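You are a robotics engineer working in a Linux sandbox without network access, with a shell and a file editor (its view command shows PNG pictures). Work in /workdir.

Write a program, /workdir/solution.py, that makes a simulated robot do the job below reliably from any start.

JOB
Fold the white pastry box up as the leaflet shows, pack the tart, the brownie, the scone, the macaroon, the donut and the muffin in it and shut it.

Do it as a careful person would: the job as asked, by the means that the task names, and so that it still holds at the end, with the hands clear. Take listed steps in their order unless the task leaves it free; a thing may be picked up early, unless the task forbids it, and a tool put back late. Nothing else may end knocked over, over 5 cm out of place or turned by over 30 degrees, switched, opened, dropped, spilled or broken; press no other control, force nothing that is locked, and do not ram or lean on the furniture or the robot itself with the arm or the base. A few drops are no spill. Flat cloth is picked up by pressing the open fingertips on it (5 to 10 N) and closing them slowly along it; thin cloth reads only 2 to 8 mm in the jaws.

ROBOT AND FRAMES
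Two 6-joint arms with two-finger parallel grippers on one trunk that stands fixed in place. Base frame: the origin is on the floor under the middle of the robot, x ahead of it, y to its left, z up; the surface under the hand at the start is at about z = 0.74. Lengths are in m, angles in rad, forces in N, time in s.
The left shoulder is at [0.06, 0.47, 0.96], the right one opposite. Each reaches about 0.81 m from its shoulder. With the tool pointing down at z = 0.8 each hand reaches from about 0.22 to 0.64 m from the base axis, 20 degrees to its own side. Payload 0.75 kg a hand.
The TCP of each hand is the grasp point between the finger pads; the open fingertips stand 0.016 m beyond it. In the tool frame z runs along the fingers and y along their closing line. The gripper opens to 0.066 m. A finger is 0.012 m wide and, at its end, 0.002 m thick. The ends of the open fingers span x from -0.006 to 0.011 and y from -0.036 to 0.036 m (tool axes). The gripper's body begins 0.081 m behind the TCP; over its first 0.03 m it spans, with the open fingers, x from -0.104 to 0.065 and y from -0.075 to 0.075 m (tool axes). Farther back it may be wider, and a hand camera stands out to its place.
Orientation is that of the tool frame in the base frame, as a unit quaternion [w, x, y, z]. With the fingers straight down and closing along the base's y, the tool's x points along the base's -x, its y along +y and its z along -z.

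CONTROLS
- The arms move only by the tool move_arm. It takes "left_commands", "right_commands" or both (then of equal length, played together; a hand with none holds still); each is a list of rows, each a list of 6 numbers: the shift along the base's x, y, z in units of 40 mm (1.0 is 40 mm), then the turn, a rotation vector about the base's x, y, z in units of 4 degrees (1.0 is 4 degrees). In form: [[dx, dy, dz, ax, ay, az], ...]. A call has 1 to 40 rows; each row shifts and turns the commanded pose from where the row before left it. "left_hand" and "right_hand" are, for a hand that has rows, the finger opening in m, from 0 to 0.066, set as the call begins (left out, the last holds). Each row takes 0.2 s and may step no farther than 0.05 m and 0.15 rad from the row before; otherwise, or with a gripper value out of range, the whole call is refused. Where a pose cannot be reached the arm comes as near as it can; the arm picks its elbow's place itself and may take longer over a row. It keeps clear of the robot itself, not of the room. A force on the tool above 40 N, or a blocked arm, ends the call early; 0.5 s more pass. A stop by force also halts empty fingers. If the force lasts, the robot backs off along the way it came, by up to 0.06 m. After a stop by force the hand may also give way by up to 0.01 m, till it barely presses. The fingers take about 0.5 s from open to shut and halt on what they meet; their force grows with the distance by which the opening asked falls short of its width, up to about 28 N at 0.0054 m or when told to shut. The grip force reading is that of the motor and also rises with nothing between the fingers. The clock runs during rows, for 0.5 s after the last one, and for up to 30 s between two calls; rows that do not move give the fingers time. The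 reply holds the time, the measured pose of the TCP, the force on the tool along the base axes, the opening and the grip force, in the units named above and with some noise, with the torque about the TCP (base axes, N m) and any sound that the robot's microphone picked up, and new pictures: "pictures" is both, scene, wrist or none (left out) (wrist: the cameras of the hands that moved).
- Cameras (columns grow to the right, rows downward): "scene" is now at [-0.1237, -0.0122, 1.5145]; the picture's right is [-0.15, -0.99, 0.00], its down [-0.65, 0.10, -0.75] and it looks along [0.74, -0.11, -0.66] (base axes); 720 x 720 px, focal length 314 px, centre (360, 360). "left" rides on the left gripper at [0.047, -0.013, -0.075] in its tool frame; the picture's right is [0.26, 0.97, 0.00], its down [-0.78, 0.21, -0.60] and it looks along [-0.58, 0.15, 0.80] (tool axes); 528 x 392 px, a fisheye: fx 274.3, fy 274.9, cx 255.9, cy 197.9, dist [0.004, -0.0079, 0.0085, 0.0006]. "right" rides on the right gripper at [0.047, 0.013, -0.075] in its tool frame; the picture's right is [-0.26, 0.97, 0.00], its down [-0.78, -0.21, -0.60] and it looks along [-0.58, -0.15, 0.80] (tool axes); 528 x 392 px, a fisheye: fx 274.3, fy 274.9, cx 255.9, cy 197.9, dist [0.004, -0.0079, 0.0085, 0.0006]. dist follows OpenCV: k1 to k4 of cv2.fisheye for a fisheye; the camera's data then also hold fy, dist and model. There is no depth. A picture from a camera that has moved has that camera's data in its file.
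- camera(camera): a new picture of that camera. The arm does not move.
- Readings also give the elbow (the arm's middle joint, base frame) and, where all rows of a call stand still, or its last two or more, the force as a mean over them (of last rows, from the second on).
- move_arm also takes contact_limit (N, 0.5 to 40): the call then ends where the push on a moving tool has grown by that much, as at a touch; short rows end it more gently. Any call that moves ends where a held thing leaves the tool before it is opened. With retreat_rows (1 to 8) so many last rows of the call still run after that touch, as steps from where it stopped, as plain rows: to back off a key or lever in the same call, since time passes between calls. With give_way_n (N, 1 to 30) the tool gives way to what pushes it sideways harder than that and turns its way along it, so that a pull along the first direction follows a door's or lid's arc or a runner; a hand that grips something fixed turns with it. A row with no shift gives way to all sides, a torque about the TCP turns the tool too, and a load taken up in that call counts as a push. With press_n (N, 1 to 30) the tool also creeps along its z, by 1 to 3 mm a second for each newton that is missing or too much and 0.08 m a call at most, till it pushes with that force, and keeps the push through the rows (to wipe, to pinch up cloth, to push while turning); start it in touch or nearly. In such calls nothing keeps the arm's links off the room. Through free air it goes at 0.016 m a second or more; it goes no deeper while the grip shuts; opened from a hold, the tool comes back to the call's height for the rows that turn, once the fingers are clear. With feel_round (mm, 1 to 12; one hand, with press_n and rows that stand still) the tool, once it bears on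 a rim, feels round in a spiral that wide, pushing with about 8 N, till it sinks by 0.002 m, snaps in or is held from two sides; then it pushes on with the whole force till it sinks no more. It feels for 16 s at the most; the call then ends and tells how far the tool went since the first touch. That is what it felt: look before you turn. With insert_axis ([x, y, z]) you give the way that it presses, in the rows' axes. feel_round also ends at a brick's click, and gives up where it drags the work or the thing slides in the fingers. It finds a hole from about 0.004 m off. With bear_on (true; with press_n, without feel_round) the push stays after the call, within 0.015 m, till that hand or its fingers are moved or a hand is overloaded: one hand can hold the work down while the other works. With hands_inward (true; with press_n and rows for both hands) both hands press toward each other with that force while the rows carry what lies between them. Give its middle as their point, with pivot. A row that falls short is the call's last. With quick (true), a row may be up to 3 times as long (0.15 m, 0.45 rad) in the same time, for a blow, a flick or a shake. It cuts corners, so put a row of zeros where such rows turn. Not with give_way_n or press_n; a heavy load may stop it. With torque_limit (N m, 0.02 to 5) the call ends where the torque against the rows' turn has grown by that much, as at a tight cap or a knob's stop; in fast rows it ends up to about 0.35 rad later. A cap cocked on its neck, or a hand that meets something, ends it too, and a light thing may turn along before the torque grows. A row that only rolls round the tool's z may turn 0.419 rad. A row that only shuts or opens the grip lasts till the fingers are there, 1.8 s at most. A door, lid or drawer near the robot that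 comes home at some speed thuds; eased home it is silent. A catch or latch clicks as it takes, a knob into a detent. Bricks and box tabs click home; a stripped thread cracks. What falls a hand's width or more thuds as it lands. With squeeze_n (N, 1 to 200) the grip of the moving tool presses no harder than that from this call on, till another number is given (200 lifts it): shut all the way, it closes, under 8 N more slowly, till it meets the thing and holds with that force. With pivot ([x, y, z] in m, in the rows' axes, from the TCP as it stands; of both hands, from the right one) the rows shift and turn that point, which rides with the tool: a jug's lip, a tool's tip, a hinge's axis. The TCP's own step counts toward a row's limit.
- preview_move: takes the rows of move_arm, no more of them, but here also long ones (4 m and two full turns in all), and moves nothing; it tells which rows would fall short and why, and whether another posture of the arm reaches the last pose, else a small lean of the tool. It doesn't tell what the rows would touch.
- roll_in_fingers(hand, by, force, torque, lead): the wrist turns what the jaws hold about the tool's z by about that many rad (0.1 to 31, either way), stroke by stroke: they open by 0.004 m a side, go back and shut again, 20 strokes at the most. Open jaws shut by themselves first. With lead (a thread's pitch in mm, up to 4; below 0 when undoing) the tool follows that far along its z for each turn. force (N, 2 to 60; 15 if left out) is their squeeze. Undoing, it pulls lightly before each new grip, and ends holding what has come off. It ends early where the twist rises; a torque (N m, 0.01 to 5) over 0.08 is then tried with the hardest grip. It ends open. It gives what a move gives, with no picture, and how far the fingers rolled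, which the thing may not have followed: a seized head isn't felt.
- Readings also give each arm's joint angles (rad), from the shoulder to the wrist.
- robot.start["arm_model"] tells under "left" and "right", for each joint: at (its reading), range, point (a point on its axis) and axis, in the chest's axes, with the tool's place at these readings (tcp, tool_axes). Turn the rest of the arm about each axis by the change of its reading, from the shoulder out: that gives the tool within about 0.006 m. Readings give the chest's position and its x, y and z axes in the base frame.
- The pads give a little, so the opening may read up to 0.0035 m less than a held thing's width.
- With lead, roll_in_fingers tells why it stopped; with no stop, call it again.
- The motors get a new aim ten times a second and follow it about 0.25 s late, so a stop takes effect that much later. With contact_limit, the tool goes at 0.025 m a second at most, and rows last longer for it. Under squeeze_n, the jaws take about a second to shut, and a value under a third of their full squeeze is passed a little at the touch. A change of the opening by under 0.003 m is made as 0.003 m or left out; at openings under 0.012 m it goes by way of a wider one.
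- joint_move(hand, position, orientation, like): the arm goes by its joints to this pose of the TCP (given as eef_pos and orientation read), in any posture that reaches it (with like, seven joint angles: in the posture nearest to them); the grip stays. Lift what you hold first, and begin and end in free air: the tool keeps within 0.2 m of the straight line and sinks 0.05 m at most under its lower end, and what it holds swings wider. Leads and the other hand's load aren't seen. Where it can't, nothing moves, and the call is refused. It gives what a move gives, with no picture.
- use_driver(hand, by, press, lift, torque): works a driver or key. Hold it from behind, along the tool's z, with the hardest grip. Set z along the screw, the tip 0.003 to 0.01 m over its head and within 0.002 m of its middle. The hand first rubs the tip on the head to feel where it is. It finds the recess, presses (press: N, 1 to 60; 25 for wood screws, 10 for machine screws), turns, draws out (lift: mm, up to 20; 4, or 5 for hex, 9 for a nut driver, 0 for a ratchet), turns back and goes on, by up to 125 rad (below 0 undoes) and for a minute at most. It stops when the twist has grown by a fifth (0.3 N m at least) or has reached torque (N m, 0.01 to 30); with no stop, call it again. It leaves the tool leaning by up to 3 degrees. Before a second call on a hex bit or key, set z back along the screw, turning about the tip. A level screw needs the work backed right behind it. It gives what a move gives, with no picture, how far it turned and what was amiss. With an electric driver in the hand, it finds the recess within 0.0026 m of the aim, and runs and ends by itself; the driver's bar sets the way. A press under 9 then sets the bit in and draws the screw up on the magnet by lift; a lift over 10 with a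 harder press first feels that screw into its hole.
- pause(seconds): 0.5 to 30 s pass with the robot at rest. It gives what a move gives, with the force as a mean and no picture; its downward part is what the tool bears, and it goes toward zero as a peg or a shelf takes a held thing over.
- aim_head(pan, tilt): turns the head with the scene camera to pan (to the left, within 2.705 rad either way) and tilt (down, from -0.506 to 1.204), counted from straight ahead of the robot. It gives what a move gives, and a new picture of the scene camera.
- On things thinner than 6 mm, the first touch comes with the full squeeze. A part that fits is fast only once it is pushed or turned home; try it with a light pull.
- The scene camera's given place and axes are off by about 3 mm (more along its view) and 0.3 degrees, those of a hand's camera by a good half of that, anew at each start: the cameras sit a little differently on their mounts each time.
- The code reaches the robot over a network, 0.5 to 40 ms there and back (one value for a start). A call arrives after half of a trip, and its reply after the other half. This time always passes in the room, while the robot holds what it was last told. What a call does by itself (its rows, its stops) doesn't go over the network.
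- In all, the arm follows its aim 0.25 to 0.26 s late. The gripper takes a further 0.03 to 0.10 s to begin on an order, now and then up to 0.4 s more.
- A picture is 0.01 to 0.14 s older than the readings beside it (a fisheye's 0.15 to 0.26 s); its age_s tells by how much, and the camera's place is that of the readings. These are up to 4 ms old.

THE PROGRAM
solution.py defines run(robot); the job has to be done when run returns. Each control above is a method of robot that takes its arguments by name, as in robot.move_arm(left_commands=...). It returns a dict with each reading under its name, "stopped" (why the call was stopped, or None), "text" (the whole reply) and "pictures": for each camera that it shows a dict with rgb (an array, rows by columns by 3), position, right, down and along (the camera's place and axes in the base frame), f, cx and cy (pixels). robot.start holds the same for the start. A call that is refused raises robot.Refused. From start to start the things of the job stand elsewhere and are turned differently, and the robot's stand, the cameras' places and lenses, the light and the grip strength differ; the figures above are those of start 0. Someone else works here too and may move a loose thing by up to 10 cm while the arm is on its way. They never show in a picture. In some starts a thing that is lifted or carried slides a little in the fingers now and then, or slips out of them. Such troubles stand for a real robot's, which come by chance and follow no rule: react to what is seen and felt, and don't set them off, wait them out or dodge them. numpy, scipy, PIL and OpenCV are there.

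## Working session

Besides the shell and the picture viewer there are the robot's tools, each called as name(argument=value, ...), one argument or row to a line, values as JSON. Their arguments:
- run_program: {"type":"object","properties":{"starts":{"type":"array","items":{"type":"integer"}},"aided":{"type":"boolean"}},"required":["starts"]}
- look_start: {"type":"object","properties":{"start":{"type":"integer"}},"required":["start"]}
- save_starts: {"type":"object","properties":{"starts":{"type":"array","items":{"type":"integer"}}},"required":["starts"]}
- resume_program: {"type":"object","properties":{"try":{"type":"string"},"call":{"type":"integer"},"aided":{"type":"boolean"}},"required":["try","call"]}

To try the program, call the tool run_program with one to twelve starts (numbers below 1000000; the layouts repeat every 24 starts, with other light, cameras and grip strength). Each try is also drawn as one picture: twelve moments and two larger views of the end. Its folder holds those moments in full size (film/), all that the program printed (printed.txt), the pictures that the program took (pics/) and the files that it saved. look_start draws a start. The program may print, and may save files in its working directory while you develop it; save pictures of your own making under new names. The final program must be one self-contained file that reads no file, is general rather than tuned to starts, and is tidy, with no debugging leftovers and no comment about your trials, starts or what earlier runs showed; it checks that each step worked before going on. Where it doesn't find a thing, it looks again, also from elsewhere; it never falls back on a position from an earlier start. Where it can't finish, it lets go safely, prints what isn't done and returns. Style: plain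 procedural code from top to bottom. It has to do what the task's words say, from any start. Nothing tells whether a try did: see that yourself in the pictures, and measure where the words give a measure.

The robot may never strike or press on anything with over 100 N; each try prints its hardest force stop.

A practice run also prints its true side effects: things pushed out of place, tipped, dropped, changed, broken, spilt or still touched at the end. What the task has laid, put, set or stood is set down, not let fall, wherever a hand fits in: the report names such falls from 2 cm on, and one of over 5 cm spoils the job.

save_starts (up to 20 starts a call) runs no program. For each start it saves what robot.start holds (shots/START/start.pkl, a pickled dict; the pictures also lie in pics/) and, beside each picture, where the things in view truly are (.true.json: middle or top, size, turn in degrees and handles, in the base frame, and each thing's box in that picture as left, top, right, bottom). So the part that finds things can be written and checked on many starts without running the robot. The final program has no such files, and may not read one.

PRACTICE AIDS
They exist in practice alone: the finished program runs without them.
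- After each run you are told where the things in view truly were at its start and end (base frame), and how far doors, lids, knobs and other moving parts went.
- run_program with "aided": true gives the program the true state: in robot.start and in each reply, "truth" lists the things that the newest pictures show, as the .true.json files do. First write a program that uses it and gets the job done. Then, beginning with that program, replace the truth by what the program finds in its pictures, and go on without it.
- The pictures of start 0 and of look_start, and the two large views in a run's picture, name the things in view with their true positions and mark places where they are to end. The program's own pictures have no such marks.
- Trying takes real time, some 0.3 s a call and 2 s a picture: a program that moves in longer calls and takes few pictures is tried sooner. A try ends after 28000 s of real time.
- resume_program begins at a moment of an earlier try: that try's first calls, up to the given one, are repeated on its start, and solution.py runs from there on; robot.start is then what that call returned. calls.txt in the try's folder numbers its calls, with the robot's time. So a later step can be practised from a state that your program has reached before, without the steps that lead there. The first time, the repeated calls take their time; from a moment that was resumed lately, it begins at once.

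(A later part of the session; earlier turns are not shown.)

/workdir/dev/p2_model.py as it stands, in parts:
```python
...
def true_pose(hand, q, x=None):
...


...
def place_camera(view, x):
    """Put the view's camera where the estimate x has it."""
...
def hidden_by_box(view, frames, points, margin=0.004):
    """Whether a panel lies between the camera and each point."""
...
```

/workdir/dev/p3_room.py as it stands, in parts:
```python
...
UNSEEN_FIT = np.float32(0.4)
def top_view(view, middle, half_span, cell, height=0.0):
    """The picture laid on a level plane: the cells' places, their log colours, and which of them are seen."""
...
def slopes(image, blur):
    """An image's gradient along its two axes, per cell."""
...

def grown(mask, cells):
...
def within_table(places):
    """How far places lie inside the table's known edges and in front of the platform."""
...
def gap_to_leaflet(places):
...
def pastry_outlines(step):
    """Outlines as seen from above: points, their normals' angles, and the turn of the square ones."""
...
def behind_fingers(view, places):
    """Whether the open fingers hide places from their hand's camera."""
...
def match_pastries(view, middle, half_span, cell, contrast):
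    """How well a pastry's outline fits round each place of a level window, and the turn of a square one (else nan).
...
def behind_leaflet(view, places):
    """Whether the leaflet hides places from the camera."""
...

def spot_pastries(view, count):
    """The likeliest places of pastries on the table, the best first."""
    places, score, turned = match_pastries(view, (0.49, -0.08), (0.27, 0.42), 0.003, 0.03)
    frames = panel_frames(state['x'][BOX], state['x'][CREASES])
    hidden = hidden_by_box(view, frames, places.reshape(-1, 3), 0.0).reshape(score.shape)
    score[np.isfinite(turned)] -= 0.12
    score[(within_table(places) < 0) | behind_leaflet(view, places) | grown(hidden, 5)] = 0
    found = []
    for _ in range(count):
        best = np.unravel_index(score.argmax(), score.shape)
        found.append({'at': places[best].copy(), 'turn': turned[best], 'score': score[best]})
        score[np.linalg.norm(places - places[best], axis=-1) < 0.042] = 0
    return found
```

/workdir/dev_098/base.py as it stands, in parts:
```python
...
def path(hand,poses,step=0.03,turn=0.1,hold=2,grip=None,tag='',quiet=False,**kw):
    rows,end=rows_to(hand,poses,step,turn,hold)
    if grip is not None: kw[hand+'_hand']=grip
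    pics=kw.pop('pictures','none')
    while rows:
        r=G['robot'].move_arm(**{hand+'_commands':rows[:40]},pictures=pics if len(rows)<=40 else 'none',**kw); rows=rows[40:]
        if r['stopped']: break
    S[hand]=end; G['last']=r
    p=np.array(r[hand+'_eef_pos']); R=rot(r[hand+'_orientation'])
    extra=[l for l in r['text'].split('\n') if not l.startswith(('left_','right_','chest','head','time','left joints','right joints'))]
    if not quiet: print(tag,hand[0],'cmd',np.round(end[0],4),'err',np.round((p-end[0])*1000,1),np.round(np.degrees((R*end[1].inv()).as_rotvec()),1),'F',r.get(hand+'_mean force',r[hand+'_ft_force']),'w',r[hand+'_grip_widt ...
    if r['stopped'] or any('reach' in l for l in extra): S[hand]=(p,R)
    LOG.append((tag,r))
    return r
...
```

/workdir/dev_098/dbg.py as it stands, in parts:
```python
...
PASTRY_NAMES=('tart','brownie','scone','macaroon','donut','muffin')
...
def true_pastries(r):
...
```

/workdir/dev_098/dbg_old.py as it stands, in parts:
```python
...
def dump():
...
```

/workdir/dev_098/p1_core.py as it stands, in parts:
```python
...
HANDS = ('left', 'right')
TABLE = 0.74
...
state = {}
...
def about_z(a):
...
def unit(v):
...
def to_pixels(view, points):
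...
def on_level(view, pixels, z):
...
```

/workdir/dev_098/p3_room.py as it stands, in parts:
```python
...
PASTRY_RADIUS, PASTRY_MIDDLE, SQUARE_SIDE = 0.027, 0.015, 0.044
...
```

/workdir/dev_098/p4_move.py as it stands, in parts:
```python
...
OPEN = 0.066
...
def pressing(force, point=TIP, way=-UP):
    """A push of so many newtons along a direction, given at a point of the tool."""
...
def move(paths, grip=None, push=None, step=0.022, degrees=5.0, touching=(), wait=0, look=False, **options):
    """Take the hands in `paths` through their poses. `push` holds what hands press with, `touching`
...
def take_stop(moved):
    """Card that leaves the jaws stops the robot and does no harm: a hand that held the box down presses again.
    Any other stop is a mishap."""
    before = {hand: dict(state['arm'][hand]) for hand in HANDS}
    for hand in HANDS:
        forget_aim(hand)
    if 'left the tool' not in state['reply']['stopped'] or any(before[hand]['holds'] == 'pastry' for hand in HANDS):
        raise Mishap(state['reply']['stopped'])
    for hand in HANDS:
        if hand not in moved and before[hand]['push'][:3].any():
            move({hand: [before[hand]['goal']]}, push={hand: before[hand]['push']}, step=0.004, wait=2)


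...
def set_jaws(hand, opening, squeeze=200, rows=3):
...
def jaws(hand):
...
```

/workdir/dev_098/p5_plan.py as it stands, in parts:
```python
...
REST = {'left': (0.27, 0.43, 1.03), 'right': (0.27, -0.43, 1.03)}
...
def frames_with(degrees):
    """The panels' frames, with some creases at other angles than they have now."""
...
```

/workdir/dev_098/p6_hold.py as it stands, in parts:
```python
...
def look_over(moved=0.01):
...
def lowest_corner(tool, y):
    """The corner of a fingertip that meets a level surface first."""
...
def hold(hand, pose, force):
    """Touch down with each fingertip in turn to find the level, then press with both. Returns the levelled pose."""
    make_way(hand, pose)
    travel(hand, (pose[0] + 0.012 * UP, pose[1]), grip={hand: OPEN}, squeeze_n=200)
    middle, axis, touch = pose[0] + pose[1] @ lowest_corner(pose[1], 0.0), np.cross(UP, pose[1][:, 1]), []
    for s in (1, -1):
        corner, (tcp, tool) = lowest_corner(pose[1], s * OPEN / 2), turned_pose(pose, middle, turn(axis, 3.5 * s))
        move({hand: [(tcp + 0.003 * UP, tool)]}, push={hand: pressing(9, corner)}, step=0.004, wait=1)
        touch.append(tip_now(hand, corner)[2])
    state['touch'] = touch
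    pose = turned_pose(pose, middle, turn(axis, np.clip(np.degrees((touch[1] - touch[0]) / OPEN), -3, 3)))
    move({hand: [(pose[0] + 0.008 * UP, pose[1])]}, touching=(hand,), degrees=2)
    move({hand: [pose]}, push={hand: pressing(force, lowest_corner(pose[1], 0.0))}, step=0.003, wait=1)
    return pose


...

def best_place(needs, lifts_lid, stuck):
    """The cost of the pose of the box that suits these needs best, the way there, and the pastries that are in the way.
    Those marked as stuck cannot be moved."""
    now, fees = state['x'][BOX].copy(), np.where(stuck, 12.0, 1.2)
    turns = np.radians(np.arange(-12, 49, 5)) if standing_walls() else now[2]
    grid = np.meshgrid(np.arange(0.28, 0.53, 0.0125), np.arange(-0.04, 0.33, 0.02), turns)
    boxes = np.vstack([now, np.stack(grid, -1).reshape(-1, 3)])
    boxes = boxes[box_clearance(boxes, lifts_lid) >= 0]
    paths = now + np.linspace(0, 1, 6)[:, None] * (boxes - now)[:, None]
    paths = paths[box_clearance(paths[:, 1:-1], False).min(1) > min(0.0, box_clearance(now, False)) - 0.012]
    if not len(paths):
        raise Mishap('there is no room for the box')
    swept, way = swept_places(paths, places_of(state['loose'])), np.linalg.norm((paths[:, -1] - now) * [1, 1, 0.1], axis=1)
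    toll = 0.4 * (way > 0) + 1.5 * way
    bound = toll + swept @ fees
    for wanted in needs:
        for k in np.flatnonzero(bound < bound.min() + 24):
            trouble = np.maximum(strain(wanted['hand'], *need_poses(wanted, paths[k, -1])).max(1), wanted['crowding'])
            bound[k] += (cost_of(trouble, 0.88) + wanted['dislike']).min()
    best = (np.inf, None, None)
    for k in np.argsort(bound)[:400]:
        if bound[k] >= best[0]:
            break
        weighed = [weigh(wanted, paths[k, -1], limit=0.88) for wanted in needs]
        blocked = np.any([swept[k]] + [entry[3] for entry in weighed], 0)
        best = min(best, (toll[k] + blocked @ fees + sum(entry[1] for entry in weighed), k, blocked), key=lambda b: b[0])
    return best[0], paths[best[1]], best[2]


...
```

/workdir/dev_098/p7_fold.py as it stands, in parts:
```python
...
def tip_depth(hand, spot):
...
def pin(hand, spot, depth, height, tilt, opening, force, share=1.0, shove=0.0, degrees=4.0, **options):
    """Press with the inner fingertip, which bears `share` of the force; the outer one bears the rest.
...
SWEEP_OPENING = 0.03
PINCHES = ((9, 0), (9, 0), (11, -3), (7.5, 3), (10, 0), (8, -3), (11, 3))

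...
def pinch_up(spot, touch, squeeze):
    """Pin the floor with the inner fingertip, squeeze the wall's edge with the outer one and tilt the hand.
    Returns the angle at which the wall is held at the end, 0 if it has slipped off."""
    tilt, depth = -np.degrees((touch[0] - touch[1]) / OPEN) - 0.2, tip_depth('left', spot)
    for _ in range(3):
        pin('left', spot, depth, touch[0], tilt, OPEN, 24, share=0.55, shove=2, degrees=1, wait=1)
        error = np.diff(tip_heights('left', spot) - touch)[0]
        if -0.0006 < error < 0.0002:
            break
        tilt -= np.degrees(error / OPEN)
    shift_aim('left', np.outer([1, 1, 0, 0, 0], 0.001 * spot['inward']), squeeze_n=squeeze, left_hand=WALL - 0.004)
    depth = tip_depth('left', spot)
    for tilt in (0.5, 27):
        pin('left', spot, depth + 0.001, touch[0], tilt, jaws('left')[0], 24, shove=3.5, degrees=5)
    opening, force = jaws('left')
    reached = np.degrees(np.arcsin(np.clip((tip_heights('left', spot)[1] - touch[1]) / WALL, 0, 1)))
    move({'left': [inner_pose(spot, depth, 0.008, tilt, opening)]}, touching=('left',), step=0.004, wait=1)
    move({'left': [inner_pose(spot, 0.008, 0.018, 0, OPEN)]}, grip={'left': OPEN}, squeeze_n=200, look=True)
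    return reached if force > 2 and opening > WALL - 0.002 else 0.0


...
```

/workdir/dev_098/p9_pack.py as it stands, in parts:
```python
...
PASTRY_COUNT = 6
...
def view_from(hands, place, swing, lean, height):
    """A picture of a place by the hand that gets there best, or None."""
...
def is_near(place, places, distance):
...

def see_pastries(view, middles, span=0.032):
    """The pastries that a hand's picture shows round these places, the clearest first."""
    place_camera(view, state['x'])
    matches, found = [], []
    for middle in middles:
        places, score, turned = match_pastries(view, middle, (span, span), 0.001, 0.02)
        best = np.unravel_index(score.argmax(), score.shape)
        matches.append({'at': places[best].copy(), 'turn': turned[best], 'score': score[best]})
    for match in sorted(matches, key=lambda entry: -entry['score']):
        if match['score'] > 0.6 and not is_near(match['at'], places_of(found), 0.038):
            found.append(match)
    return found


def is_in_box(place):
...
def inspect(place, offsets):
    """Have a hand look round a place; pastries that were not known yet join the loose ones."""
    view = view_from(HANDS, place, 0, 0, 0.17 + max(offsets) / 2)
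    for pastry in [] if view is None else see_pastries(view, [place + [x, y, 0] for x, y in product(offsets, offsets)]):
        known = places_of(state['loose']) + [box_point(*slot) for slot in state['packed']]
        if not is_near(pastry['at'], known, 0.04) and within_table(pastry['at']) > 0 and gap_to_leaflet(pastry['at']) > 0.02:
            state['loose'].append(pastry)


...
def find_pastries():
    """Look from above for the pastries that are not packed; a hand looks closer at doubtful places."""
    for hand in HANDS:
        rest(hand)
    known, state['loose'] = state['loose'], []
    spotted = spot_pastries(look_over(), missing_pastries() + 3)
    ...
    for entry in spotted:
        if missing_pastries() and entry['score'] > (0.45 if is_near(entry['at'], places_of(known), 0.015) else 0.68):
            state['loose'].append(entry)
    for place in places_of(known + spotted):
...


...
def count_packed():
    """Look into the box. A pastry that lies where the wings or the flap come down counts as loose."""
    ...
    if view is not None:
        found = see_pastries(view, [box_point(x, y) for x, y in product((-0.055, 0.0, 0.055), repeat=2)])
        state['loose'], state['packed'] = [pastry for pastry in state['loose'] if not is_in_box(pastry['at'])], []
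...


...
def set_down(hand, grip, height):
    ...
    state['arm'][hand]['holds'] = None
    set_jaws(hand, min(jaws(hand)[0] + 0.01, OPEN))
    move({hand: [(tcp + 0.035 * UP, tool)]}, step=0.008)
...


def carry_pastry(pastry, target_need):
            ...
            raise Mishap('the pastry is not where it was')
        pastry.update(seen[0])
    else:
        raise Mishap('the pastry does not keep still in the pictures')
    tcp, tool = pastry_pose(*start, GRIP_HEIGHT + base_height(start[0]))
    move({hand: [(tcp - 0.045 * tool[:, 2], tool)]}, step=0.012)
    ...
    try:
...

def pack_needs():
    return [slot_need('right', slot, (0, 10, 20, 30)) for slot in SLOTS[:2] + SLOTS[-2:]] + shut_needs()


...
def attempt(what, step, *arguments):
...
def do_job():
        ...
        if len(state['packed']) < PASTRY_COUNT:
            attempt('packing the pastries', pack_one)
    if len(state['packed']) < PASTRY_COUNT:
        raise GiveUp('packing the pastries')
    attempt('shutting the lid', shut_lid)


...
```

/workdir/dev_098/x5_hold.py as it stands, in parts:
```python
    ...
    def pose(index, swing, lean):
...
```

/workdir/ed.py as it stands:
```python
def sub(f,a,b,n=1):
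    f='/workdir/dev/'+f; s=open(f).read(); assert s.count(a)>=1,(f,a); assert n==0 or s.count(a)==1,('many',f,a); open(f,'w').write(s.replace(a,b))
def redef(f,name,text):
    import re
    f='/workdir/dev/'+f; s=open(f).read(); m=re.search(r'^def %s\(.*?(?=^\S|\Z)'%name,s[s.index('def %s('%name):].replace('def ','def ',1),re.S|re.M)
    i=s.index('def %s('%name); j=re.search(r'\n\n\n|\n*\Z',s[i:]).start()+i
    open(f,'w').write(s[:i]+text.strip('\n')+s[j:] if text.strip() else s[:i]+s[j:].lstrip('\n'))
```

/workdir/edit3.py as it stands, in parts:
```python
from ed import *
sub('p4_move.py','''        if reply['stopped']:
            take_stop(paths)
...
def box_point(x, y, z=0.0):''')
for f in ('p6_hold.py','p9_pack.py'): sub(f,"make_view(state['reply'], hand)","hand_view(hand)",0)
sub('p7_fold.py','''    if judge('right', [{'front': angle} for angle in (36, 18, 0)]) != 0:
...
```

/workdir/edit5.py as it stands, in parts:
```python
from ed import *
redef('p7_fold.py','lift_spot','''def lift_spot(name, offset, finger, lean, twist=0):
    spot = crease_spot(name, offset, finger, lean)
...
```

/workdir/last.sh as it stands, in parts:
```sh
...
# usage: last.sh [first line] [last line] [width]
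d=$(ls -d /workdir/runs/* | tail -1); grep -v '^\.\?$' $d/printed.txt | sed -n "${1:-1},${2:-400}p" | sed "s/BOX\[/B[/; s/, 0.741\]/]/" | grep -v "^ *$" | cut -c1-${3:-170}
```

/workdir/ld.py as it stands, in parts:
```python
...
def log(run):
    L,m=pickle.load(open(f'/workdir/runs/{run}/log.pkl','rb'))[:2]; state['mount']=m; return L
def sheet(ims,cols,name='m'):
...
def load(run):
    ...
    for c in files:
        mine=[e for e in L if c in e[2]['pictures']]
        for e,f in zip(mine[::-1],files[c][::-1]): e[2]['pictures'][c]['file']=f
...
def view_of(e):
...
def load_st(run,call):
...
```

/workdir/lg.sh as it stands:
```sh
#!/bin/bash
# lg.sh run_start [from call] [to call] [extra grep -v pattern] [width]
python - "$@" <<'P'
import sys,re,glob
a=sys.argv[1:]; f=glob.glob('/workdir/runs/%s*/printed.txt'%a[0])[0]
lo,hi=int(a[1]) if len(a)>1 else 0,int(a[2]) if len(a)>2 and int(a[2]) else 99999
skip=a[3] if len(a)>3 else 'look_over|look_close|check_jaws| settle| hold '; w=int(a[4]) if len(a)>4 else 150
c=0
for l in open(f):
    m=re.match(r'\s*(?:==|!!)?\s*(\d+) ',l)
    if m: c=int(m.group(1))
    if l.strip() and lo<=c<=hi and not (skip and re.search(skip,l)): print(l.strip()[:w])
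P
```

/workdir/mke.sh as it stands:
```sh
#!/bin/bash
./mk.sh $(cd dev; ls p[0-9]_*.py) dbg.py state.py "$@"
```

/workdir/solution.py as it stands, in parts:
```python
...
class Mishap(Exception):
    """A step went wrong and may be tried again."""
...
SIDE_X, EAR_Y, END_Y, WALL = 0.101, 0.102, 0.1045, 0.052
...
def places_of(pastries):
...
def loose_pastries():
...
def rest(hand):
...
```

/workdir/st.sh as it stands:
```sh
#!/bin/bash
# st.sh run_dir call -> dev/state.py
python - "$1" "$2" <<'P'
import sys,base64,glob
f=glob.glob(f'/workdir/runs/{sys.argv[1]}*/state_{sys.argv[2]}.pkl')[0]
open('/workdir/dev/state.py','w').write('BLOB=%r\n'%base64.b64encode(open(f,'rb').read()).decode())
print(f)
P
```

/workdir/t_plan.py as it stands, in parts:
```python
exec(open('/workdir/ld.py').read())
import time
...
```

View /workdir/pics/m.png

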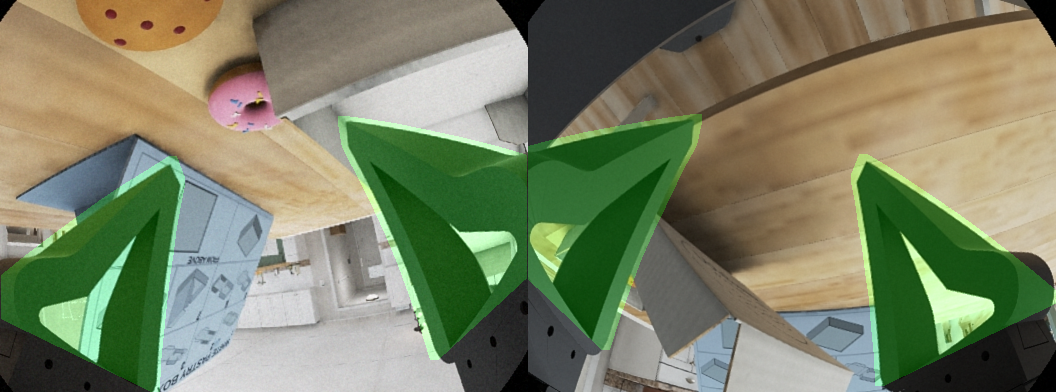

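```bash
cd /workdir; cat > t_rec.py <<'E'
exec(open('/workdir/ld.py').read())
import os,time
runs=[d for d in sorted(glob.glob('/workdir/runs/*')) if os.path.exists(d+'/log.pkl') and d.split('/')[-1][:3] in sys.argv[1:]]
out=[]
for d in runs:
    L=load(d)
    try: load_st(d.split('/')[-1],10000)
    except Exception: continue
    for e in L:
        if e['camera']=='scene' or 'file' not in e['reply']['pictures'][e['camera']]: continue
        if not any(k in e['tag'] for k in ('pack','room','choos','finding')) or e['reply'][e['camera']+'_grip_width']<0.06: continue
        v=view_of(e); place_camera(v,state['x']); T=true_pastries(e['reply'])
        tcp,tool=true_pose(e['camera'],v['joints'][e['camera']]); way=unit(tool[:,2]*0.5+v['axes'][2]*0.5)
        if way[2]>-0.4: continue
        mid=v['pos']+way*(TABLE+0.015-v['pos'][2])/way[2]; h=v['pos'][2]-TABLE
        span=0.09 if h>0.16 else 0.05
        places,score,turned=match_pastries(v,mid,(span,span),0.001,0.02)
        score=score*((within_table(places)>0)&(gap_to_leaflet(places)>0.02))
        for n,t in T.items():
            dd=np.linalg.norm(places[...,:2]-t['centre'][:2],axis=-1)
            if np.abs(np.array(t['centre'][:2])-mid[:2]).max()<span-0.012 and t['centre'][2]<0.765:
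                s=score*(dd<0.03); b=np.unravel_index(s.argmax(),s.shape)
                out.append((n,s[b],dd[b]*1000,np.isfinite(turned[b]),d,e['call'],e['camera'],places[b]))
            score[dd<0.038]=0
        b=np.unravel_index(score.argmax(),score.shape); out.append(('X',score[b],0,np.isfinite(turned[b]),d,e['call'],e['camera'],places[b]))
pickle.dump(out,open('/tmp/rec.pkl','wb'))
for n in PASTRY_NAMES+('X',):
    R=sorted([o for o in out if o[0]==n],key=lambda o:o[1]*(-1 if n=='X' else 1))
    print(n,len(R),'med %.2f'%np.median([o[1] for o in R]),'sq',sum(o[3] for o in R),' '.join('%.2f%s/%.0f(%s@%d)'%(o[1],'s' if o[3] else '',o[2],o[4].split('/')[-1].replace('start',''),o[5]) for o in R[:7]))
E
time python t_rec.py 082 091 098
```

```text
tart 25 med 0.93 sq 0 0.37/21(098_8@40) 0.65/4(098_16@672) 0.84/2(091_22@548) 0.90/7(091_22@557) 0.90/9(082_5@512) 0.92/7(098_16@639) 0.92/12(082_5@521)
brownie 39 med 0.86 sq 36 0.50/17(098_7@696) 0.50/12(098_7@685) 0.52/17(098_1@508) 0.66s/5(098_16@700) 0.78s/4(082_3@535) 0.81s/4(098_16@697) 0.82s/3(098_16@734)
scone 25 med 0.86 sq 0 0.66/9(082_1@18) 0.68/10(091_1@18) 0.69/9(098_1@18) 0.75/4(098_16@694) 0.77/6(098_8@16) 0.80/8(098_7@651) 0.82/5(098_16@685)
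macaroon 38 med 0.81 sq 0 0.42/28(098_16@663) 0.42/7(082_0@618) 0.56/8(098_8@25) 0.65/5(082_0@586) 0.65/14(091_1@24) 0.66/8(091_22@568) 0.67/6(098_16@700)
donut 31 med 0.82 sq 0 0.39/15(082_3@535) 0.53/12(082_3@524) 0.55/17(091_22@580) 0.57/5(098_16@630) 0.66/5(098_16@728) 0.68/9(091_1@23) 0.69/7(098_16@749)
muffin 25 med 0.84 sq 0 0.55/1(082_5@532) 0.75/4(098_1@519) 0.78/4(091_22@505) 0.78/5(098_8@23) 0.80/1(082_3@482) 0.81/5(091_22@535) 0.81/8(098_1@510)
X 243 med 0.41 sq 25 0.58/0(098_8@76) 0.58/0(098_8@54) 0.57/0(082_1@18) 0.57/0(091_22@11) 0.57/0(098_8@44) 0.57/0(098_16@11) 0.57/0(098_8@55)
real	1m27.050s
user	1m24.390s
sys	0m2.511s
```

```bash
cd /workdir; cat > /tmp/v.py <<'E'
exec(open('/workdir/ld.py').read())
out=pickle.load(open('/tmp/rec.pkl','rb'))
R=sorted([o for o in out if o[0]=='X'],key=lambda o:-o[1])[:24]+sorted([o for o in out if o[0]!='X'],key=lambda o:o[1])[:24]
ims=[];C={}
for o in R:
    if o[4] not in C: C[o[4]]=(load(o[4]),state['mount'])
    L,state['mount']=C[o[4]]
    e=[e for e in L if e['call']==o[5] and e['camera']==o[6]][0]; v=view_of(e); place_camera(v,state['x'])
    pl,col,seen=top_view(v,o[7],(0.055,0.055),0.001,PASTRY_MIDDLE); im=np.ascontiguousarray(np.clip(np.exp(col)-12,0,255)[:110,:110][::-1,::-1].astype(np.uint8))
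    cv2.putText(im,'%s%.2f%s'%(o[0][:2],o[1],'s'*int(o[3])),(2,12),0,0.45,(255,0,0),1); ims.append(im)
sheet(ims,12)
E
python /tmp/v.py
```

```text
(no output)
```

View /workdir/pics/m.png

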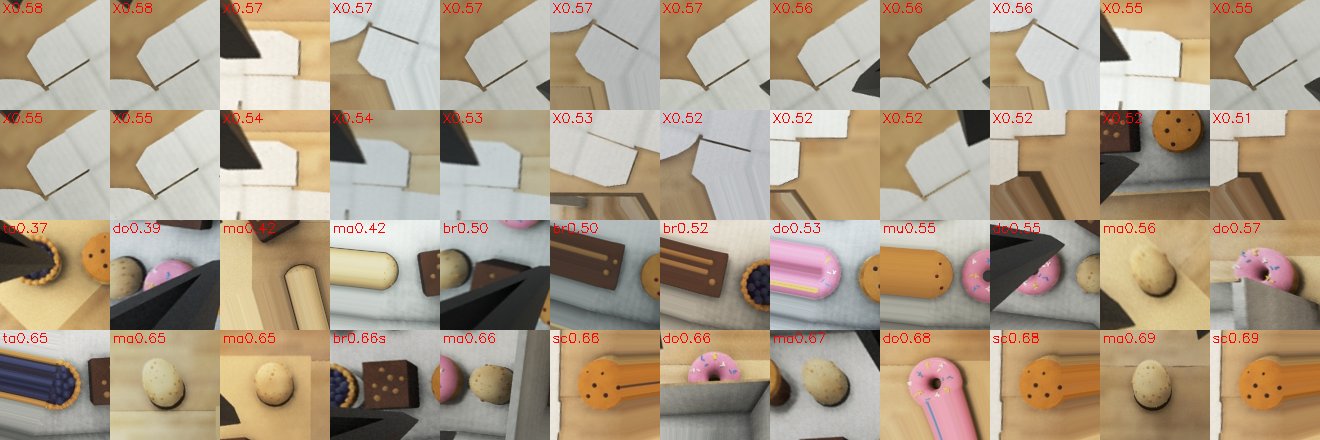

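```bash
cd /workdir; cat > /tmp/ed3.py <<'E'
from ed import *
redef('p3_room.py','match_pastries','''
def shade_of(view, places, colours, seen, cells):
    """Round which places of a top view the picture is dark, and round which it has the colour of the card."""
    ground = on_level(view, to_pixels(view, places), TABLE - 0.002).reshape(-1, 3)
    card = seen & hidden_by_box(view, frames_with({}), ground, 0.0).reshape(seen.shape)
    smooth = cv2.blur(colours, (cells, cells))
    grey = smooth.mean(-1)
    tint = smooth - grey[..., None]
    white = np.median(tint[card], 0) if card.sum() > 4 * cells ** 2 else 1.0
    return grey < np.percentile(grey, 75) - 0.6, np.linalg.norm(tint - white, axis=-1) < 0.1


def match_pastries(view, middle, half_span, cell, contrast):
    """How well a pastry's outline fits round each place of a level window, and the turn of a square one (else nan).
    What the fingers or the box hide counts as a middling fit. No pastry is white, and the square one is dark."""
    pad = int(0.06 / cell)
    window = np.s_[pad:-pad, pad:-pad]
    places, colours, seen = top_view(view, middle, np.add(half_span, pad * cell), cell, PASTRY_MIDDLE)
    hidden = hidden_by_box(view, frames_with({}), places.reshape(-1, 3), 0.0).reshape(seen.shape)
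    seen &= ~grown(hidden | behind_fingers(view, places), 2)
    dark, white = shade_of(view, places, colours, seen, int(0.026 / cell))
    gradient, edges = slopes(colours, 0.8), []
    for angle in np.radians(np.arange(0, 180, 10.0)):
        across, along = (np.linalg.norm(gradient @ way, axis=-1) for way in about_z(angle)[:2, :2].T.astype(np.float32))
        strength = np.maximum(across - along, 0)
        edges.append(np.where(seen, strength / (strength + contrast), UNSEEN_FIT))
    away = np.subtract(middle[:2], view['pos'][:2]) / (view['pos'][2] - TABLE - PASTRY_MIDDLE)
    rows, columns = seen[window].shape
    best, turned = np.zeros((rows, columns), np.float32), np.full((rows, columns), np.nan)
    for points, normals, angle in pastry_outlines(cell):
        side = np.sign(np.cos(normals) * away[0] + np.sin(normals) * away[1])[:, None]
        for tall in (0.008, 0.016, 0.024) if angle is None else (0.021,):
            cells = np.clip(np.round((points + side * away * tall / 2) / cell).astype(int), -pad, pad) + pad
            met = [edges[k][i:i + rows, j:j + columns] for (i, j), k in zip(cells, np.round(np.degrees(normals) / 10).astype(int) % 18)]
            score = sum(np.sqrt(one * opposite) for one, opposite in zip(met[:18], met[18:])) / 18 * (angle is None or dark[window])
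            turned[score > best] = np.nan if angle is None else angle
            best = np.maximum(best, score)
    return places[window], best * (seen & ~white)[window], turned
''')
redef('p3_room.py','spot_pastries','''
def spot_pastries(view, count):
    """The likeliest places of pastries on the table, the best first."""
    places, score, turned = match_pastries(view, (0.49, -0.08), (0.27, 0.42), 0.003, 0.03)
    score[(within_table(places) < 0) | behind_leaflet(view, places)] = 0
    found = []
    for _ in range(count):
        best = np.unravel_index(score.argmax(), score.shape)
        found.append({'at': places[best].copy(), 'turn': turned[best], 'score': score[best]})
        score[np.linalg.norm(places - places[best], axis=-1) < 0.042] = 0
    return found
''')
E
python /tmp/ed3.py; cat > t_rec2.py <<'E'
exec(open('/workdir/ld.py').read())
import os,time
runs=[d for d in sorted(glob.glob('/workdir/runs/*')) if os.path.exists(d+'/log.pkl') and d.split('/')[-1][:3] in sys.argv[1:]]
for d in runs:
    L=load(d)
    try: load_st(d.split('/')[-1],10000)
    except Exception: continue
    seen=set()
    for e in L[::-1]:
        if e['camera']!='scene' or 'file' not in e['reply']['pictures']['scene'] or e['tag'] in seen: continue
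        if not any(k in e['tag'] for k in ('room','choos')): continue
        if any(np.linalg.norm(np.array(e['reply'][h+'_eef_pos'])-REST[h])>0.05 for h in HANDS): continue
        seen.add(e['tag']); v=view_of(e); place_camera(v,state['x']); T=true_pastries(e['reply']); out=[]
        for p in spot_pastries(v,9):
            dd={n:np.linalg.norm(p['at'][:2]-t['centre'][:2]) for n,t in T.items()}; n=min(dd,key=dd.get)
            out.append((n[:2] if dd[n]<0.02 else 'X')+'%.0f'%(100*p['score'])+('s' if np.isfinite(p['turn']) else ''))
        print(d.split('/')[-1],e['call'],len(T),' '.join(out))
E
(python t_rec.py 082 091 098 | cut -c1-260) & python t_rec2.py 082 091 098 > /tmp/o2; wait; cat /tmp/o2
```

```text
tart 25 med 0.93 sq 0 0.37/21(098_8@40) 0.65/4(098_16@672) 0.84/2(091_22@548) 0.90/7(091_22@557) 0.90/9(082_5@512) 0.92/7(098_16@639) 0.92/12(082_5@521)
brownie 39 med 0.86 sq 36 0.50/17(098_7@696) 0.50/12(098_7@685) 0.52/17(098_1@508) 0.66s/5(098_16@700) 0.78s/4(082_3@535) 0.81s/4(098_16@697) 0.82s/3(098_16@734)
scone 25 med 0.86 sq 0 0.66/9(082_1@18) 0.68/10(091_1@18) 0.69/9(098_1@18) 0.75/4(098_16@694) 0.77/6(098_8@16) 0.80/8(098_7@651) 0.82/5(098_16@685)
macaroon 38 med 0.81 sq 0 0.42/28(098_16@663) 0.42/7(082_0@618) 0.56/8(098_8@25) 0.65/5(082_0@586) 0.65/14(091_1@24) 0.66/8(091_22@568) 0.67/6(098_16@700)
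donut 31 med 0.82 sq 0 0.39/15(082_3@535) 0.53/12(082_3@524) 0.55/17(091_22@580) 0.57/5(098_16@630) 0.66/5(098_16@728) 0.68/9(091_1@23) 0.69/7(098_16@749)
muffin 25 med 0.84 sq 0 0.55/1(082_5@532) 0.75/4(098_1@519) 0.78/4(091_22@505) 0.78/5(098_8@23) 0.80/1(082_3@482) 0.81/5(091_22@535) 0.81/8(098_1@510)
X 243 med 0.36 sq 23 0.52/0(082_5@16) 0.52/0(098_1@16) 0.51/0(082_1@16) 0.50/0(098_16@700) 0.50/0(091_1@16) 0.50/0(098_1@446) 0.50/0(098_16@638)
```

```bash
cd /workdir; sed -i 's/>0.05 for h in HANDS/>0.08 for h in HANDS/' t_rec2.py; python - <<'E'
exec(open('/workdir/ld.py').read())
L=load('098_start16')
for e in L:
    if e['call'] in (22,23,24,25,26,616,617,618): print(e['call'],e['tag'],e['camera'],e['reply']['left_eef_pos'],e['reply']['right_eef_pos'],'file' in e['reply']['pictures'][e['camera']])
E
python t_rec2.py 082 091 098
```

```text
22 choosing a side wall scene [0.2639, 0.4375, 1.0295] [0.4183, -0.0998, 0.8757] True
23 choosing a side wall scene [0.2639, 0.4375, 1.0295] [0.4183, -0.0998, 0.8757] True
24 making room for a side wall scene [0.2639, 0.4375, 1.0295] [0.4183, -0.0998, 0.8757] True
25 making room for a side wall right [0.2634, 0.4376, 1.0299] [0.4079, -0.0522, 0.8321] True
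```

```bash
cd /workdir; sed -i '/_eef_pos/d; s/for e in L\[::-1\]:/for e in L:/' t_rec2.py; python t_rec2.py 082 091 098
```

```text
082_start0 22 6 br92s ta91 sc86 mu85 do72 ma69 X47s X43 X43
082_start0 24 6 br92s ta91 sc86 mu85 do71 ma66 X47s X45 X43
082_start0 79 6 br92s ta91 sc86 mu85 do71 ma68 X47 X47s X42s
082_start0 364 6 br93s ta91 mu86 sc85 do72 ma67 X47s X45 X44
082_start0 434 6 br93s ta91 sc86 mu86 do72 ma65 X48s X43 X41s
082_start0 554 6 br92s ta91 sc80 do72 ma65 mu61 X48 X48s X45
082_start1 22 6 br92s ta89 sc79 do77 mu73 ma61 X47 X44 X43
082_start1 26 6 br93s ta90 sc79 do76 mu74 ma63 X47 X42 X42
082_start1 98 6 br92s ta90 sc80 do75 mu74 ma59 X44 X43 X42
082_start3 22 6 br89 do86 ta85 mu78 sc70 ma61 X40 X40 X39
082_start3 26 6 br89s do86 ta85 mu79 sc70 ma61 X41 X40 X39s
082_start3 92 6 br90s ta86 do86 mu77 sc70 ma62 X42 X42 X40
082_start3 259 6 br90s ta86 do86 mu78 sc69 ma62 X45s X44s X41
082_start3 347 6 br91s do86 ta86 mu78 sc69 ma61 X42 X41s X41
082_start3 449 6 br90s do87 ta86 sc69 mu66 ma59 X43s X43s X41
082_start5 22 6 ta93 mu88 br87s sc81 do76 ma67 X47 X42 X41s
082_start5 26 6 ta94 mu88 br86s sc81 do76 ma66 X49 X43 X41s
082_start5 119 6 ta94 mu88 br85s sc81 do76 ma67 X41 X41s X40
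082_start5 297 6 ta93 mu88 br83s sc79 do77 ma68 X44s X43s X43s
082_start5 367 6 ta94 mu88 br84s sc81 do76 ma68 X48 X42 X42s
082_start5 468 6 ta93 mu88 br83s do77 sc76 X47 ma46 X46s X46
091_start1 22 6 br92s ta90 sc80 do77 mu68 ma62 X48 X46 X41
091_start1 27 6 br92s ta90 sc80 do77 mu72 ma62 X54 X44 X41
091_start16 22 6 br95s ta94 mu86 ma81 do80 sc76 X46 X44 X42
091_start16 24 6 br95s ta94 mu86 do80 ma79 sc76 X45 X45 X42
091_start22 22 6 ta93 br92s sc84 mu83 do83 ma64 X45 X43 X43
091_start22 26 6 ta92 br92s sc85 mu82 do82 ma67 X45 X44 X43
091_start22 138 6 ta92 br90s sc84 mu83 do83 ma63 X48 X44 X44
091_start22 312 6 ta92 br91s sc84 mu83 do83 ma62 X49 X43 X41
091_start22 394 6 ta91 br88s sc84 mu82 do81 ma67 X41 X39 X39
091_start22 504 6 br91s ta90 sc82 do82 ma68 mu56 X41 X40 X40
091_start7 22 6 br91 sc86 do86 ta84 mu78 ma64 X41 X40 X40
091_start7 26 6 br90 sc86 do86 ta85 mu78 ma68 X47 X45 X41
098_start1 22 6 br92 ta90 sc80 do77 mu74 ma62 X47 X44 X43
098_start1 26 6 br91 ta90 sc79 do77 mu73 ma61 X49 X43 X43
098_start1 92 6 br92s ta91 sc81 do77 mu73 ma61 X43 X43 X40
098_start1 271 6 br92s ta90 sc78 do77 mu74 ma58 X48 X45 X44s
098_start1 334 6 br92s ta90 do78 sc77 mu72 ma59 X42 X41 X40
098_start1 436 6 br93s ta90 sc81 do79 mu72 ma63 X42 X41 X41
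098_start16 22 6 ta94 br94s mu85 ma82 do80 sc76 X44 X43 X42
098_start16 24 6 ta94 br94s mu85 ma81 do80 sc76 X44 X42 X42
098_start16 140 6 ta94 br93s mu84 ma83 do80 sc77 X49 X44 X44
098_start16 444 6 ta94 br93s mu83 ma79 do78 sc76 X44 X42 X41
098_start16 517 6 ta94 br92s mu85 ma83 do79 sc76 X47 X42 X42
098_start16 619 6 ta94 br92s mu82 ma82 sc76 do55 X51 X45 X42
098_start7 22 6 br91 sc86 ta85 do85 mu78 ma64 X43 X42 X40
098_start7 26 6 br91 sc86 ta85 do85 mu78 ma63 X43 X41 X40s
098_start7 89 6 br91 sc86 ta85 do85 mu77 ma73 X43 X40 X40
098_start7 402 6 br91 sc86 ta85 do85 mu78 ma72 X44 X44 X42
098_start7 510 6 br91 sc86 do85 ta84 mu78 ma77 X43 X42s X41
098_start7 612 6 br91 sc86 ta85 do85 ma79 mu77 X48 X42 X41
098_start8 22 6 ta93 br90 do85 sc80 mu61 ma57 X41 X38 X37
098_start8 30 6 ta93 br91 do85 sc81 mu58 ma55 X41 X39 X38
```

```bash
cd /workdir; sed -n '62,70p;296,303p' runs/098_start16/calls.txt | cut -c1-330; ./lg.sh 098_start16 50 100 'xxx' 200;  ./lg.sh 098_start16 212 310 'look_over' 200; ./lg.sh 098_start7 436 500 'xxx' 250
```

```text
62 111.8 s move_arm
63 111.8 s camera
64 113.0 s move_arm
65 114.4 s move_arm
66 115.3 s move_arm
67 116.4 s move_arm
68 117.7 s move_arm
69 119.2 s move_arm
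70 120.0 s move_arm
296 465.2 s move_arm
297 471.4 s move_arm
298 472.7 s move_arm
299 473.8 s move_arm
300 474.8 s move_arm
301 476.1 s move_arm
302 477.4 s move_arm
303 478.9 s move_arm
62 pinch_up sq9.0 touch 2.0/0.0 felt 0 true 0.1 0.0
63 look_over 391/422 box(450,193,-29.7) err(1.8,-6.4,0.0)
63 look_close left box(450,194,-29.9) err(2.5,-5.3,-0.1) s0.0/0.2
63 settle [ 0. -1.  0.]
!! 68 ['stopped in row 3 (left hand): the force on the tool passed its limit at 40 N (the readings are from after the stop); the commanded']
folding up a side wall: stopped in row 3 (left hand): the force on the tool passed its limit at 40 N (the readings are from after the stop); the commanded pose is now the measured one
71 look_over 403/436 box(450,193,-29.8) err(1.9,-6.9,0.0)
71 settle [ 0. -1.  0.]
75 look_over 415/445 box(449,193,-29.8) err(1.7,-6.9,-0.0)
75 look_close left box(450,195,-30.1) err(2.7,-5.3,-0.3) s0.0/0.5
87 pinch_up sq9.0 touch 2.1/0.0 felt 0 true 0.1 10.5
88 look_over 362/416 box(458,192,-28.8) err(1.6,-6.4,0.0) OFF s-:2/10
88 look_close left box(458,191,-28.7) err(1.9,-7.2,0.1) OFF s-:4/10 s0.0/3.6
88 settle [ 0. -1.  0.]
100 pinch_up sq9.0 touch 1.7/0.2 felt 33 true 0.1 18.6
212 pinch_up sq10.0 touch 1.2/-0.9 felt 0 true 0.0 90.3
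213 look_close left box(323,270,-9.3) err(4.2,-6.8,-0.4) s-0.3/91.2
216 find_pastries tar(349,-143)e(6,-4)0.94 mac(376,-275)e(-7,-1)0.83 muf(514,-149)e(1,-4)0.83 bro(454,-245)e(-2,-4)0.81sq don(526,-59)e(1,-4)0.79 sco(607,-251)e(4,-5)0.76
221 hold left [1.7 1.6]
227 look_close left box(367,242,-6.5) err(3.7,-4.6,0.3) OFF fe-:-39/-32 s0.7/92.4
229 check_jaws left 0.8/33
233 carry_box left ('side-', 0.0, -1, 0) [ 1.5  0.5 25.1] box(370,242,18.3) err(4.9,-7.3,-0.3) OFF fe-:-39/-32
233 move_box [367.5 240.   18. ]
233 settle [-0.  1.  0.]
235 look_close left box(370,241,18.1) err(5.2,-7.7,-0.4) s-0.6/92.5
247 pinch_up sq8.0 touch 1.3/-0.6 felt 0 true 0.7 90.0
248 look_close left box(356,239,17.2) err(5.9,-8.8,-0.5) s-0.7/92.5
248 settle [-0.  1.  0.]
260 pinch_up sq11.0 touch 1.5/-0.6 felt 0 true 1.3 91.1
261 look_close left box(347,233,18.5) err(5.6,-8.9,-0.5) s0.3/92.6
folding up the other side wall: the side wall stays on the table
265 find_pastries tar(349,-143)e(6,-4)0.94 mac(376,-275)e(-7,-1)0.83 bro(454,-242)e(-2,-1)0.82 muf(514,-149)e(1,-4)0.82 don(526,-59)e(1,-4)0.78 sco(607,-251)e(4,-5)0.75
267 look_close left box(353,238,18.6) err(11.6,-3.3,-0.3) OFF be-:-41/-24 s-2.4/92.6
269 check_jaws left 0.8/33
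273 carry_box left ('side-', 0.03, -1, 0) [ 20.9 -14.5   4.3] box(378,222,23.2) err(6.1,-6.7,-0.2) OFF be-:-41/-33
275 look_close left box(376,224,23.5) err(4.2,-5.1,0.1) OFF be-:-41/-33 s0.7/92.5
277 check_jaws left 0.8/33
281 carry_box left ('side-', 0.0, -1, 0) [-10.4  -2.5  -0.2] box(366,220,23.6) err(5.6,-6.9,-0.4) OFF be-:-41/-33
281 move_box [367.5 220.   23. ]
281 settle [0. 1. 0.]
283 look_close left box(366,219,23.4) err(5.7,-7.6,-0.5) s0.2/92.5
294 pinch_up sq9.0 touch 1.6/-0.6 felt 34 true 13.2 91.5
295 look_close left box(358,215,23.8) err(6.0,-8.0,-0.5) s11.6/92.8
295 settle [ -0.1  -1.   10.  -18. ]
301 hold right [1.9 0.6]
!! 302 ['stopped in row 4 (right hand): the force on the tool passed its limit at 41 N (the readings are from after the stop); the commande']
folding up the other side wall: stopped in row 4 (right hand): the force on the tool passed its limit at 41 N (the readings are from after the stop); the commanded pose is now the measured one
305 settle [ -0.1  -1.   10.  -18. ]
!! 452 ['stopped in row 6 (right hand): the held thing left the tool; the commanded pose is now the measured one']
!! 455 ['stopped in row 5 (right hand): the held thing left the tool; the commanded pose is now the measured one']
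!! 460 ['stopped in row 6 (left hand): the force on the tool passed its limit at 40 N (the readings are from after the stop); the commanded']
rolling the front wall: stopped in row 6 (left hand): the force on the tool passed its limit at 40 N (the readings are from after the stop); the commanded pose is now the measured one
465 look_over 136/184 box(380,61,22.1) err(-0.6,4.1,0.7) OFF T:0/78 I:0/101 F:35/90 fe-:79/90 fe+:81/90
465 settle [  0.  -1. -10.]
475 hold left [1. 1.]
477 look_over 150/225 box(381,60,22.0) err(-0.5,3.4,0.6) OFF T:0/79 F:35/90 I:0/100
477 look_close right box(379,56,22.5) err(-2.1,-0.6,1.1) OFF T:0/79 F:35/90 I:0/100 s94.9/91.4
```

```bash
cd /workdir; cat > /tmp/ed4.py <<'E'
from ed import *
f='p9_pack.py'
sub(f,"def see_pastries(view, middles, span=0.032):","def see_pastries(view, middles, least=0.52):")
sub(f,"match_pastries(view, middle, (span, span), 0.001, 0.02)","match_pastries(view, middle, (0.032, 0.032), 0.001, 0.02)")
sub(f,"if match['score'] > 0.6 and","if match['score'] > least and")
sub(f,"for x, y in product(offsets, offsets)]):","for x, y in product(offsets, offsets)], 0.55):")
sub(f,"product((-0.055, 0.0, 0.055), repeat=2)])","product((-0.055, 0.0, 0.055), repeat=2)], 0.6)")
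sub(f,"else 0.68):","else 0.6):")
sub(f,"set_jaws(hand, min(jaws(hand)[0] + 0.01, OPEN))","set_jaws(hand, np.clip(jaws(hand)[0] + 0.01, 0.057, OPEN))")
sub(f,"""        pastry.update(seen[0])
    else:
        raise Mishap('the pastry does not keep still in the pictures')
""","""        still = number and is_near(pastry['at'], [seen[0]['at']], 0.012)
        pastry.update(seen[0])
        if still:
            start = (pastry['at'], *start[1:])
            break
    else:
        raise Mishap('the pastry does not keep still in the pictures')
""")
sub(f,"""def pack_needs():""","""def check_table():
    \"\"\"If anything like a pastry still lies outside the box, count again.\"\"\"
    for hand in HANDS:
        rest(hand)
    best = [entry for entry in spot_pastries(look_over(), PASTRY_COUNT + 1) if not is_in_box(entry['at'])][:1]
    if best and best[0]['score'] > 0.56:
        view = view_from(HANDS, best[0]['at'], 0, 0, 0.17)
        if view is not None and see_pastries(view, places_of(best), 0.6):
            count_packed()
            state['packed'] = state['packed'][:PASTRY_COUNT - 1]
            find_pastries()


def pack_needs():""")
sub(f,"""            attempt('packing the pastries', pack_one)
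""","""            attempt('packing the pastries', pack_one)
            if len(state['packed']) >= PASTRY_COUNT:
                attempt('checking the table', check_table)
""")
f='p6_hold.py'
sub(f,"""    toll = 0.4 * (way > 0) + 1.5 * way
""","""    toll = 0.4 * (way > 0) + 1.5 * way + 0.8 * crowded_pastries(paths[:, -1])
""")
sub(f,"def best_place(",'''def crowded_pastries(boxes):
    """How many pastries would lie close beside the walls at each of these poses of the box."""
    offsets = loose_pastries()[0][:, :2] - boxes[:, None, :2]
    c, s = np.cos(boxes[:, 2:]), np.sin(boxes[:, 2:])
    beyond = np.maximum(np.abs(c * offsets[..., 0] + s * offsets[..., 1]), np.abs(c * offsets[..., 1] - s * offsets[..., 0])) - SIDE_X
    return np.clip((0.065 - beyond) / 0.03, 0, 1).sum(1)


def best_place(''')
sub(f,"""    move({hand: [pose]}, push={hand: pressing(force, lowest_corner(pose[1], 0.0))}, step=0.003, wait=1)
    return pose""","""    bear_down(hand, pose, pressing(force, lowest_corner(pose[1], 0.0)))
    return pose""")
f='p4_move.py'
sub(f,"""            move({hand: [before[hand]['goal']]}, push={hand: before[hand]['push']}, step=0.004, wait=2)
""","""            bear_down(hand, before[hand]['goal'], before[hand]['push'])


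def bear_down(hand, pose, push):
    \"\"\"Press and stay; the push is eased where its reading comes near the robot's limit.\"\"\"
    for share in (0.7, 1.0):
        move({hand: [pose]}, push={hand: np.r_[share * push[:3], push[3:]]}, step=0.003, wait=1)
        if np.linalg.norm(state['reply'][hand + '_ft_force']) + 0.3 * np.linalg.norm(push[:3]) > 34:
            break
""")
f='p7_fold.py'
sub(f,"PINCHES = ((9, 0), (9, 0), (11, -3), (7.5, 3), (10, 0), (8, -3), (11, 3))","PINCHES = ((11.5, 0), (11.5, 0), (13, -2), (10, 2), (12, 0), (9, -2), (13, 2))")
sub(f,"""    depth = tip_depth('left', spot)
    for tilt in (0.5, 27):
        pin('left', spot, depth + 0.001, touch[0], tilt, jaws('left')[0], 24, shove=3.5, degrees=5)
""","""    depth = tip_depth('left', spot)
    pin('left', spot, depth + 0.001, touch[0], tilt - 0.4, jaws('left')[0], 26, share=0.25, shove=2.5, wait=1)
    for tilt in (0.5, 27):
        pin('left', spot, depth + 0.001, touch[0], tilt, jaws('left')[0], 25, shove=2.5, degrees=5)
""")
E
python /tmp/ed4.py; ./st.sh 098_start7 89; ls runs/098_start7/state_* | tr '\n' ' '; cat > dev/e37.py <<'E'
STOP_AT='folding in the ears'
E
./mke.sh e37.py; python -c "import ast;ast.parse(open('solution.py').read())"; ./lg.sh 098_start7 85 115 'xxx' 150
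```

```text
runs/098_start7/state_0.pkl runs/098_start7/state_20.pkl runs/098_start7/state_24.pkl runs/098_start7/state_297.pkl runs/098_start7/state_326.pkl runs/098_start7/state_342.pkl runs/098_start7/state_359.pkl runs/098_start7/state_36.pkl runs/098_start7/state_368.pkl runs/098_start7/state_382.pkl runs/098_start7/state_396.pkl runs/098_start7/state_411.pkl runs/098_start7/state_428.pkl runs/098_start7/state_504.pkl runs/098_start7/state_519.pkl runs/098_start7/state_535.pkl runs/098_start7/state_548.pkl runs/098_start7/state_559.pkl runs/098_start7/state_578.pkl runs/098_start7/state_596.pkl runs/098_start7/state_606.pkl runs/098_start7/state_630.pkl runs/098_start7/state_641.pkl runs/098_start7/state_652.pkl runs/098_start7/state_664.pkl runs/098_start7/state_675.pkl runs/098_start7/state_686.pkl runs/098_start7/state_697.pkl runs/098_start7/state_83.pkl runs/098_start7/state_98.pkl 89 look_over 450/461 box(461,106,-1.8) err(-3.0,3.5,0.7)
89 find_pastries bro(325,-215)e(0,6)0.91 sco(454,-182)e(-3,8)0.86 tar(463,-392)e(9,6)0.85 don(595,-215)e(0,11)0.85 muf(517,-281)e(1,8)0.77 mac(292,-10
91 look_over 277/315 box(461,106,-1.7) err(-3.1,4.0,1.0)
91 look_close left box(461,106,-1.3) err(-2.6,4.7,1.4) s0.0/93.1
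93 check_jaws left 0.8/32
97 look_over 295/325 box(393,256,-6.9) err(-4.8,1.9,0.9)
97 carry_box left ('side-', 0.0, -1, 0) [-68.8 154.2  -5.2] box(393,256,-6.9) err(-4.8,1.9,0.9)
97 move_box [392.5 260.   -7. ]
98 peek cpu 7 s-=90 fe-=-38 be-=-40 box(393,256,-6.9) err(-4.8,1.9,0.9)
== 98 t=189 folding up the other side wall ('side+',)
98 settle [-0.1  1.   0. ]
100 look_over 344/373 box(393,256,-6.8) err(-5.0,1.8,1.0)
100 look_close left box(394,258,-7.0) err(-3.7,3.4,0.7) s0.0/92.4
111 pinch_up sq9.0 touch 1.8/-0.2 felt 0 true 0.0 -9.0
112 look_over 358/377 box(372,261,-8.5) err(-4.8,2.1,0.7)
112 look_close left box(373,262,-8.8) err(-3.7,2.9,0.5) s0.6/92.2
112 settle [-0.1  1.   0. ]Traceback (most recent call last):
  File "<stdin>", line 2, in <module>
IndexError: list index out of range
```

```bash
cd /workdir; ./st.sh 098_start7 98; ./mke.sh e37.py
```

```text
/workdir/runs/098_start7/state_98.pkl
```

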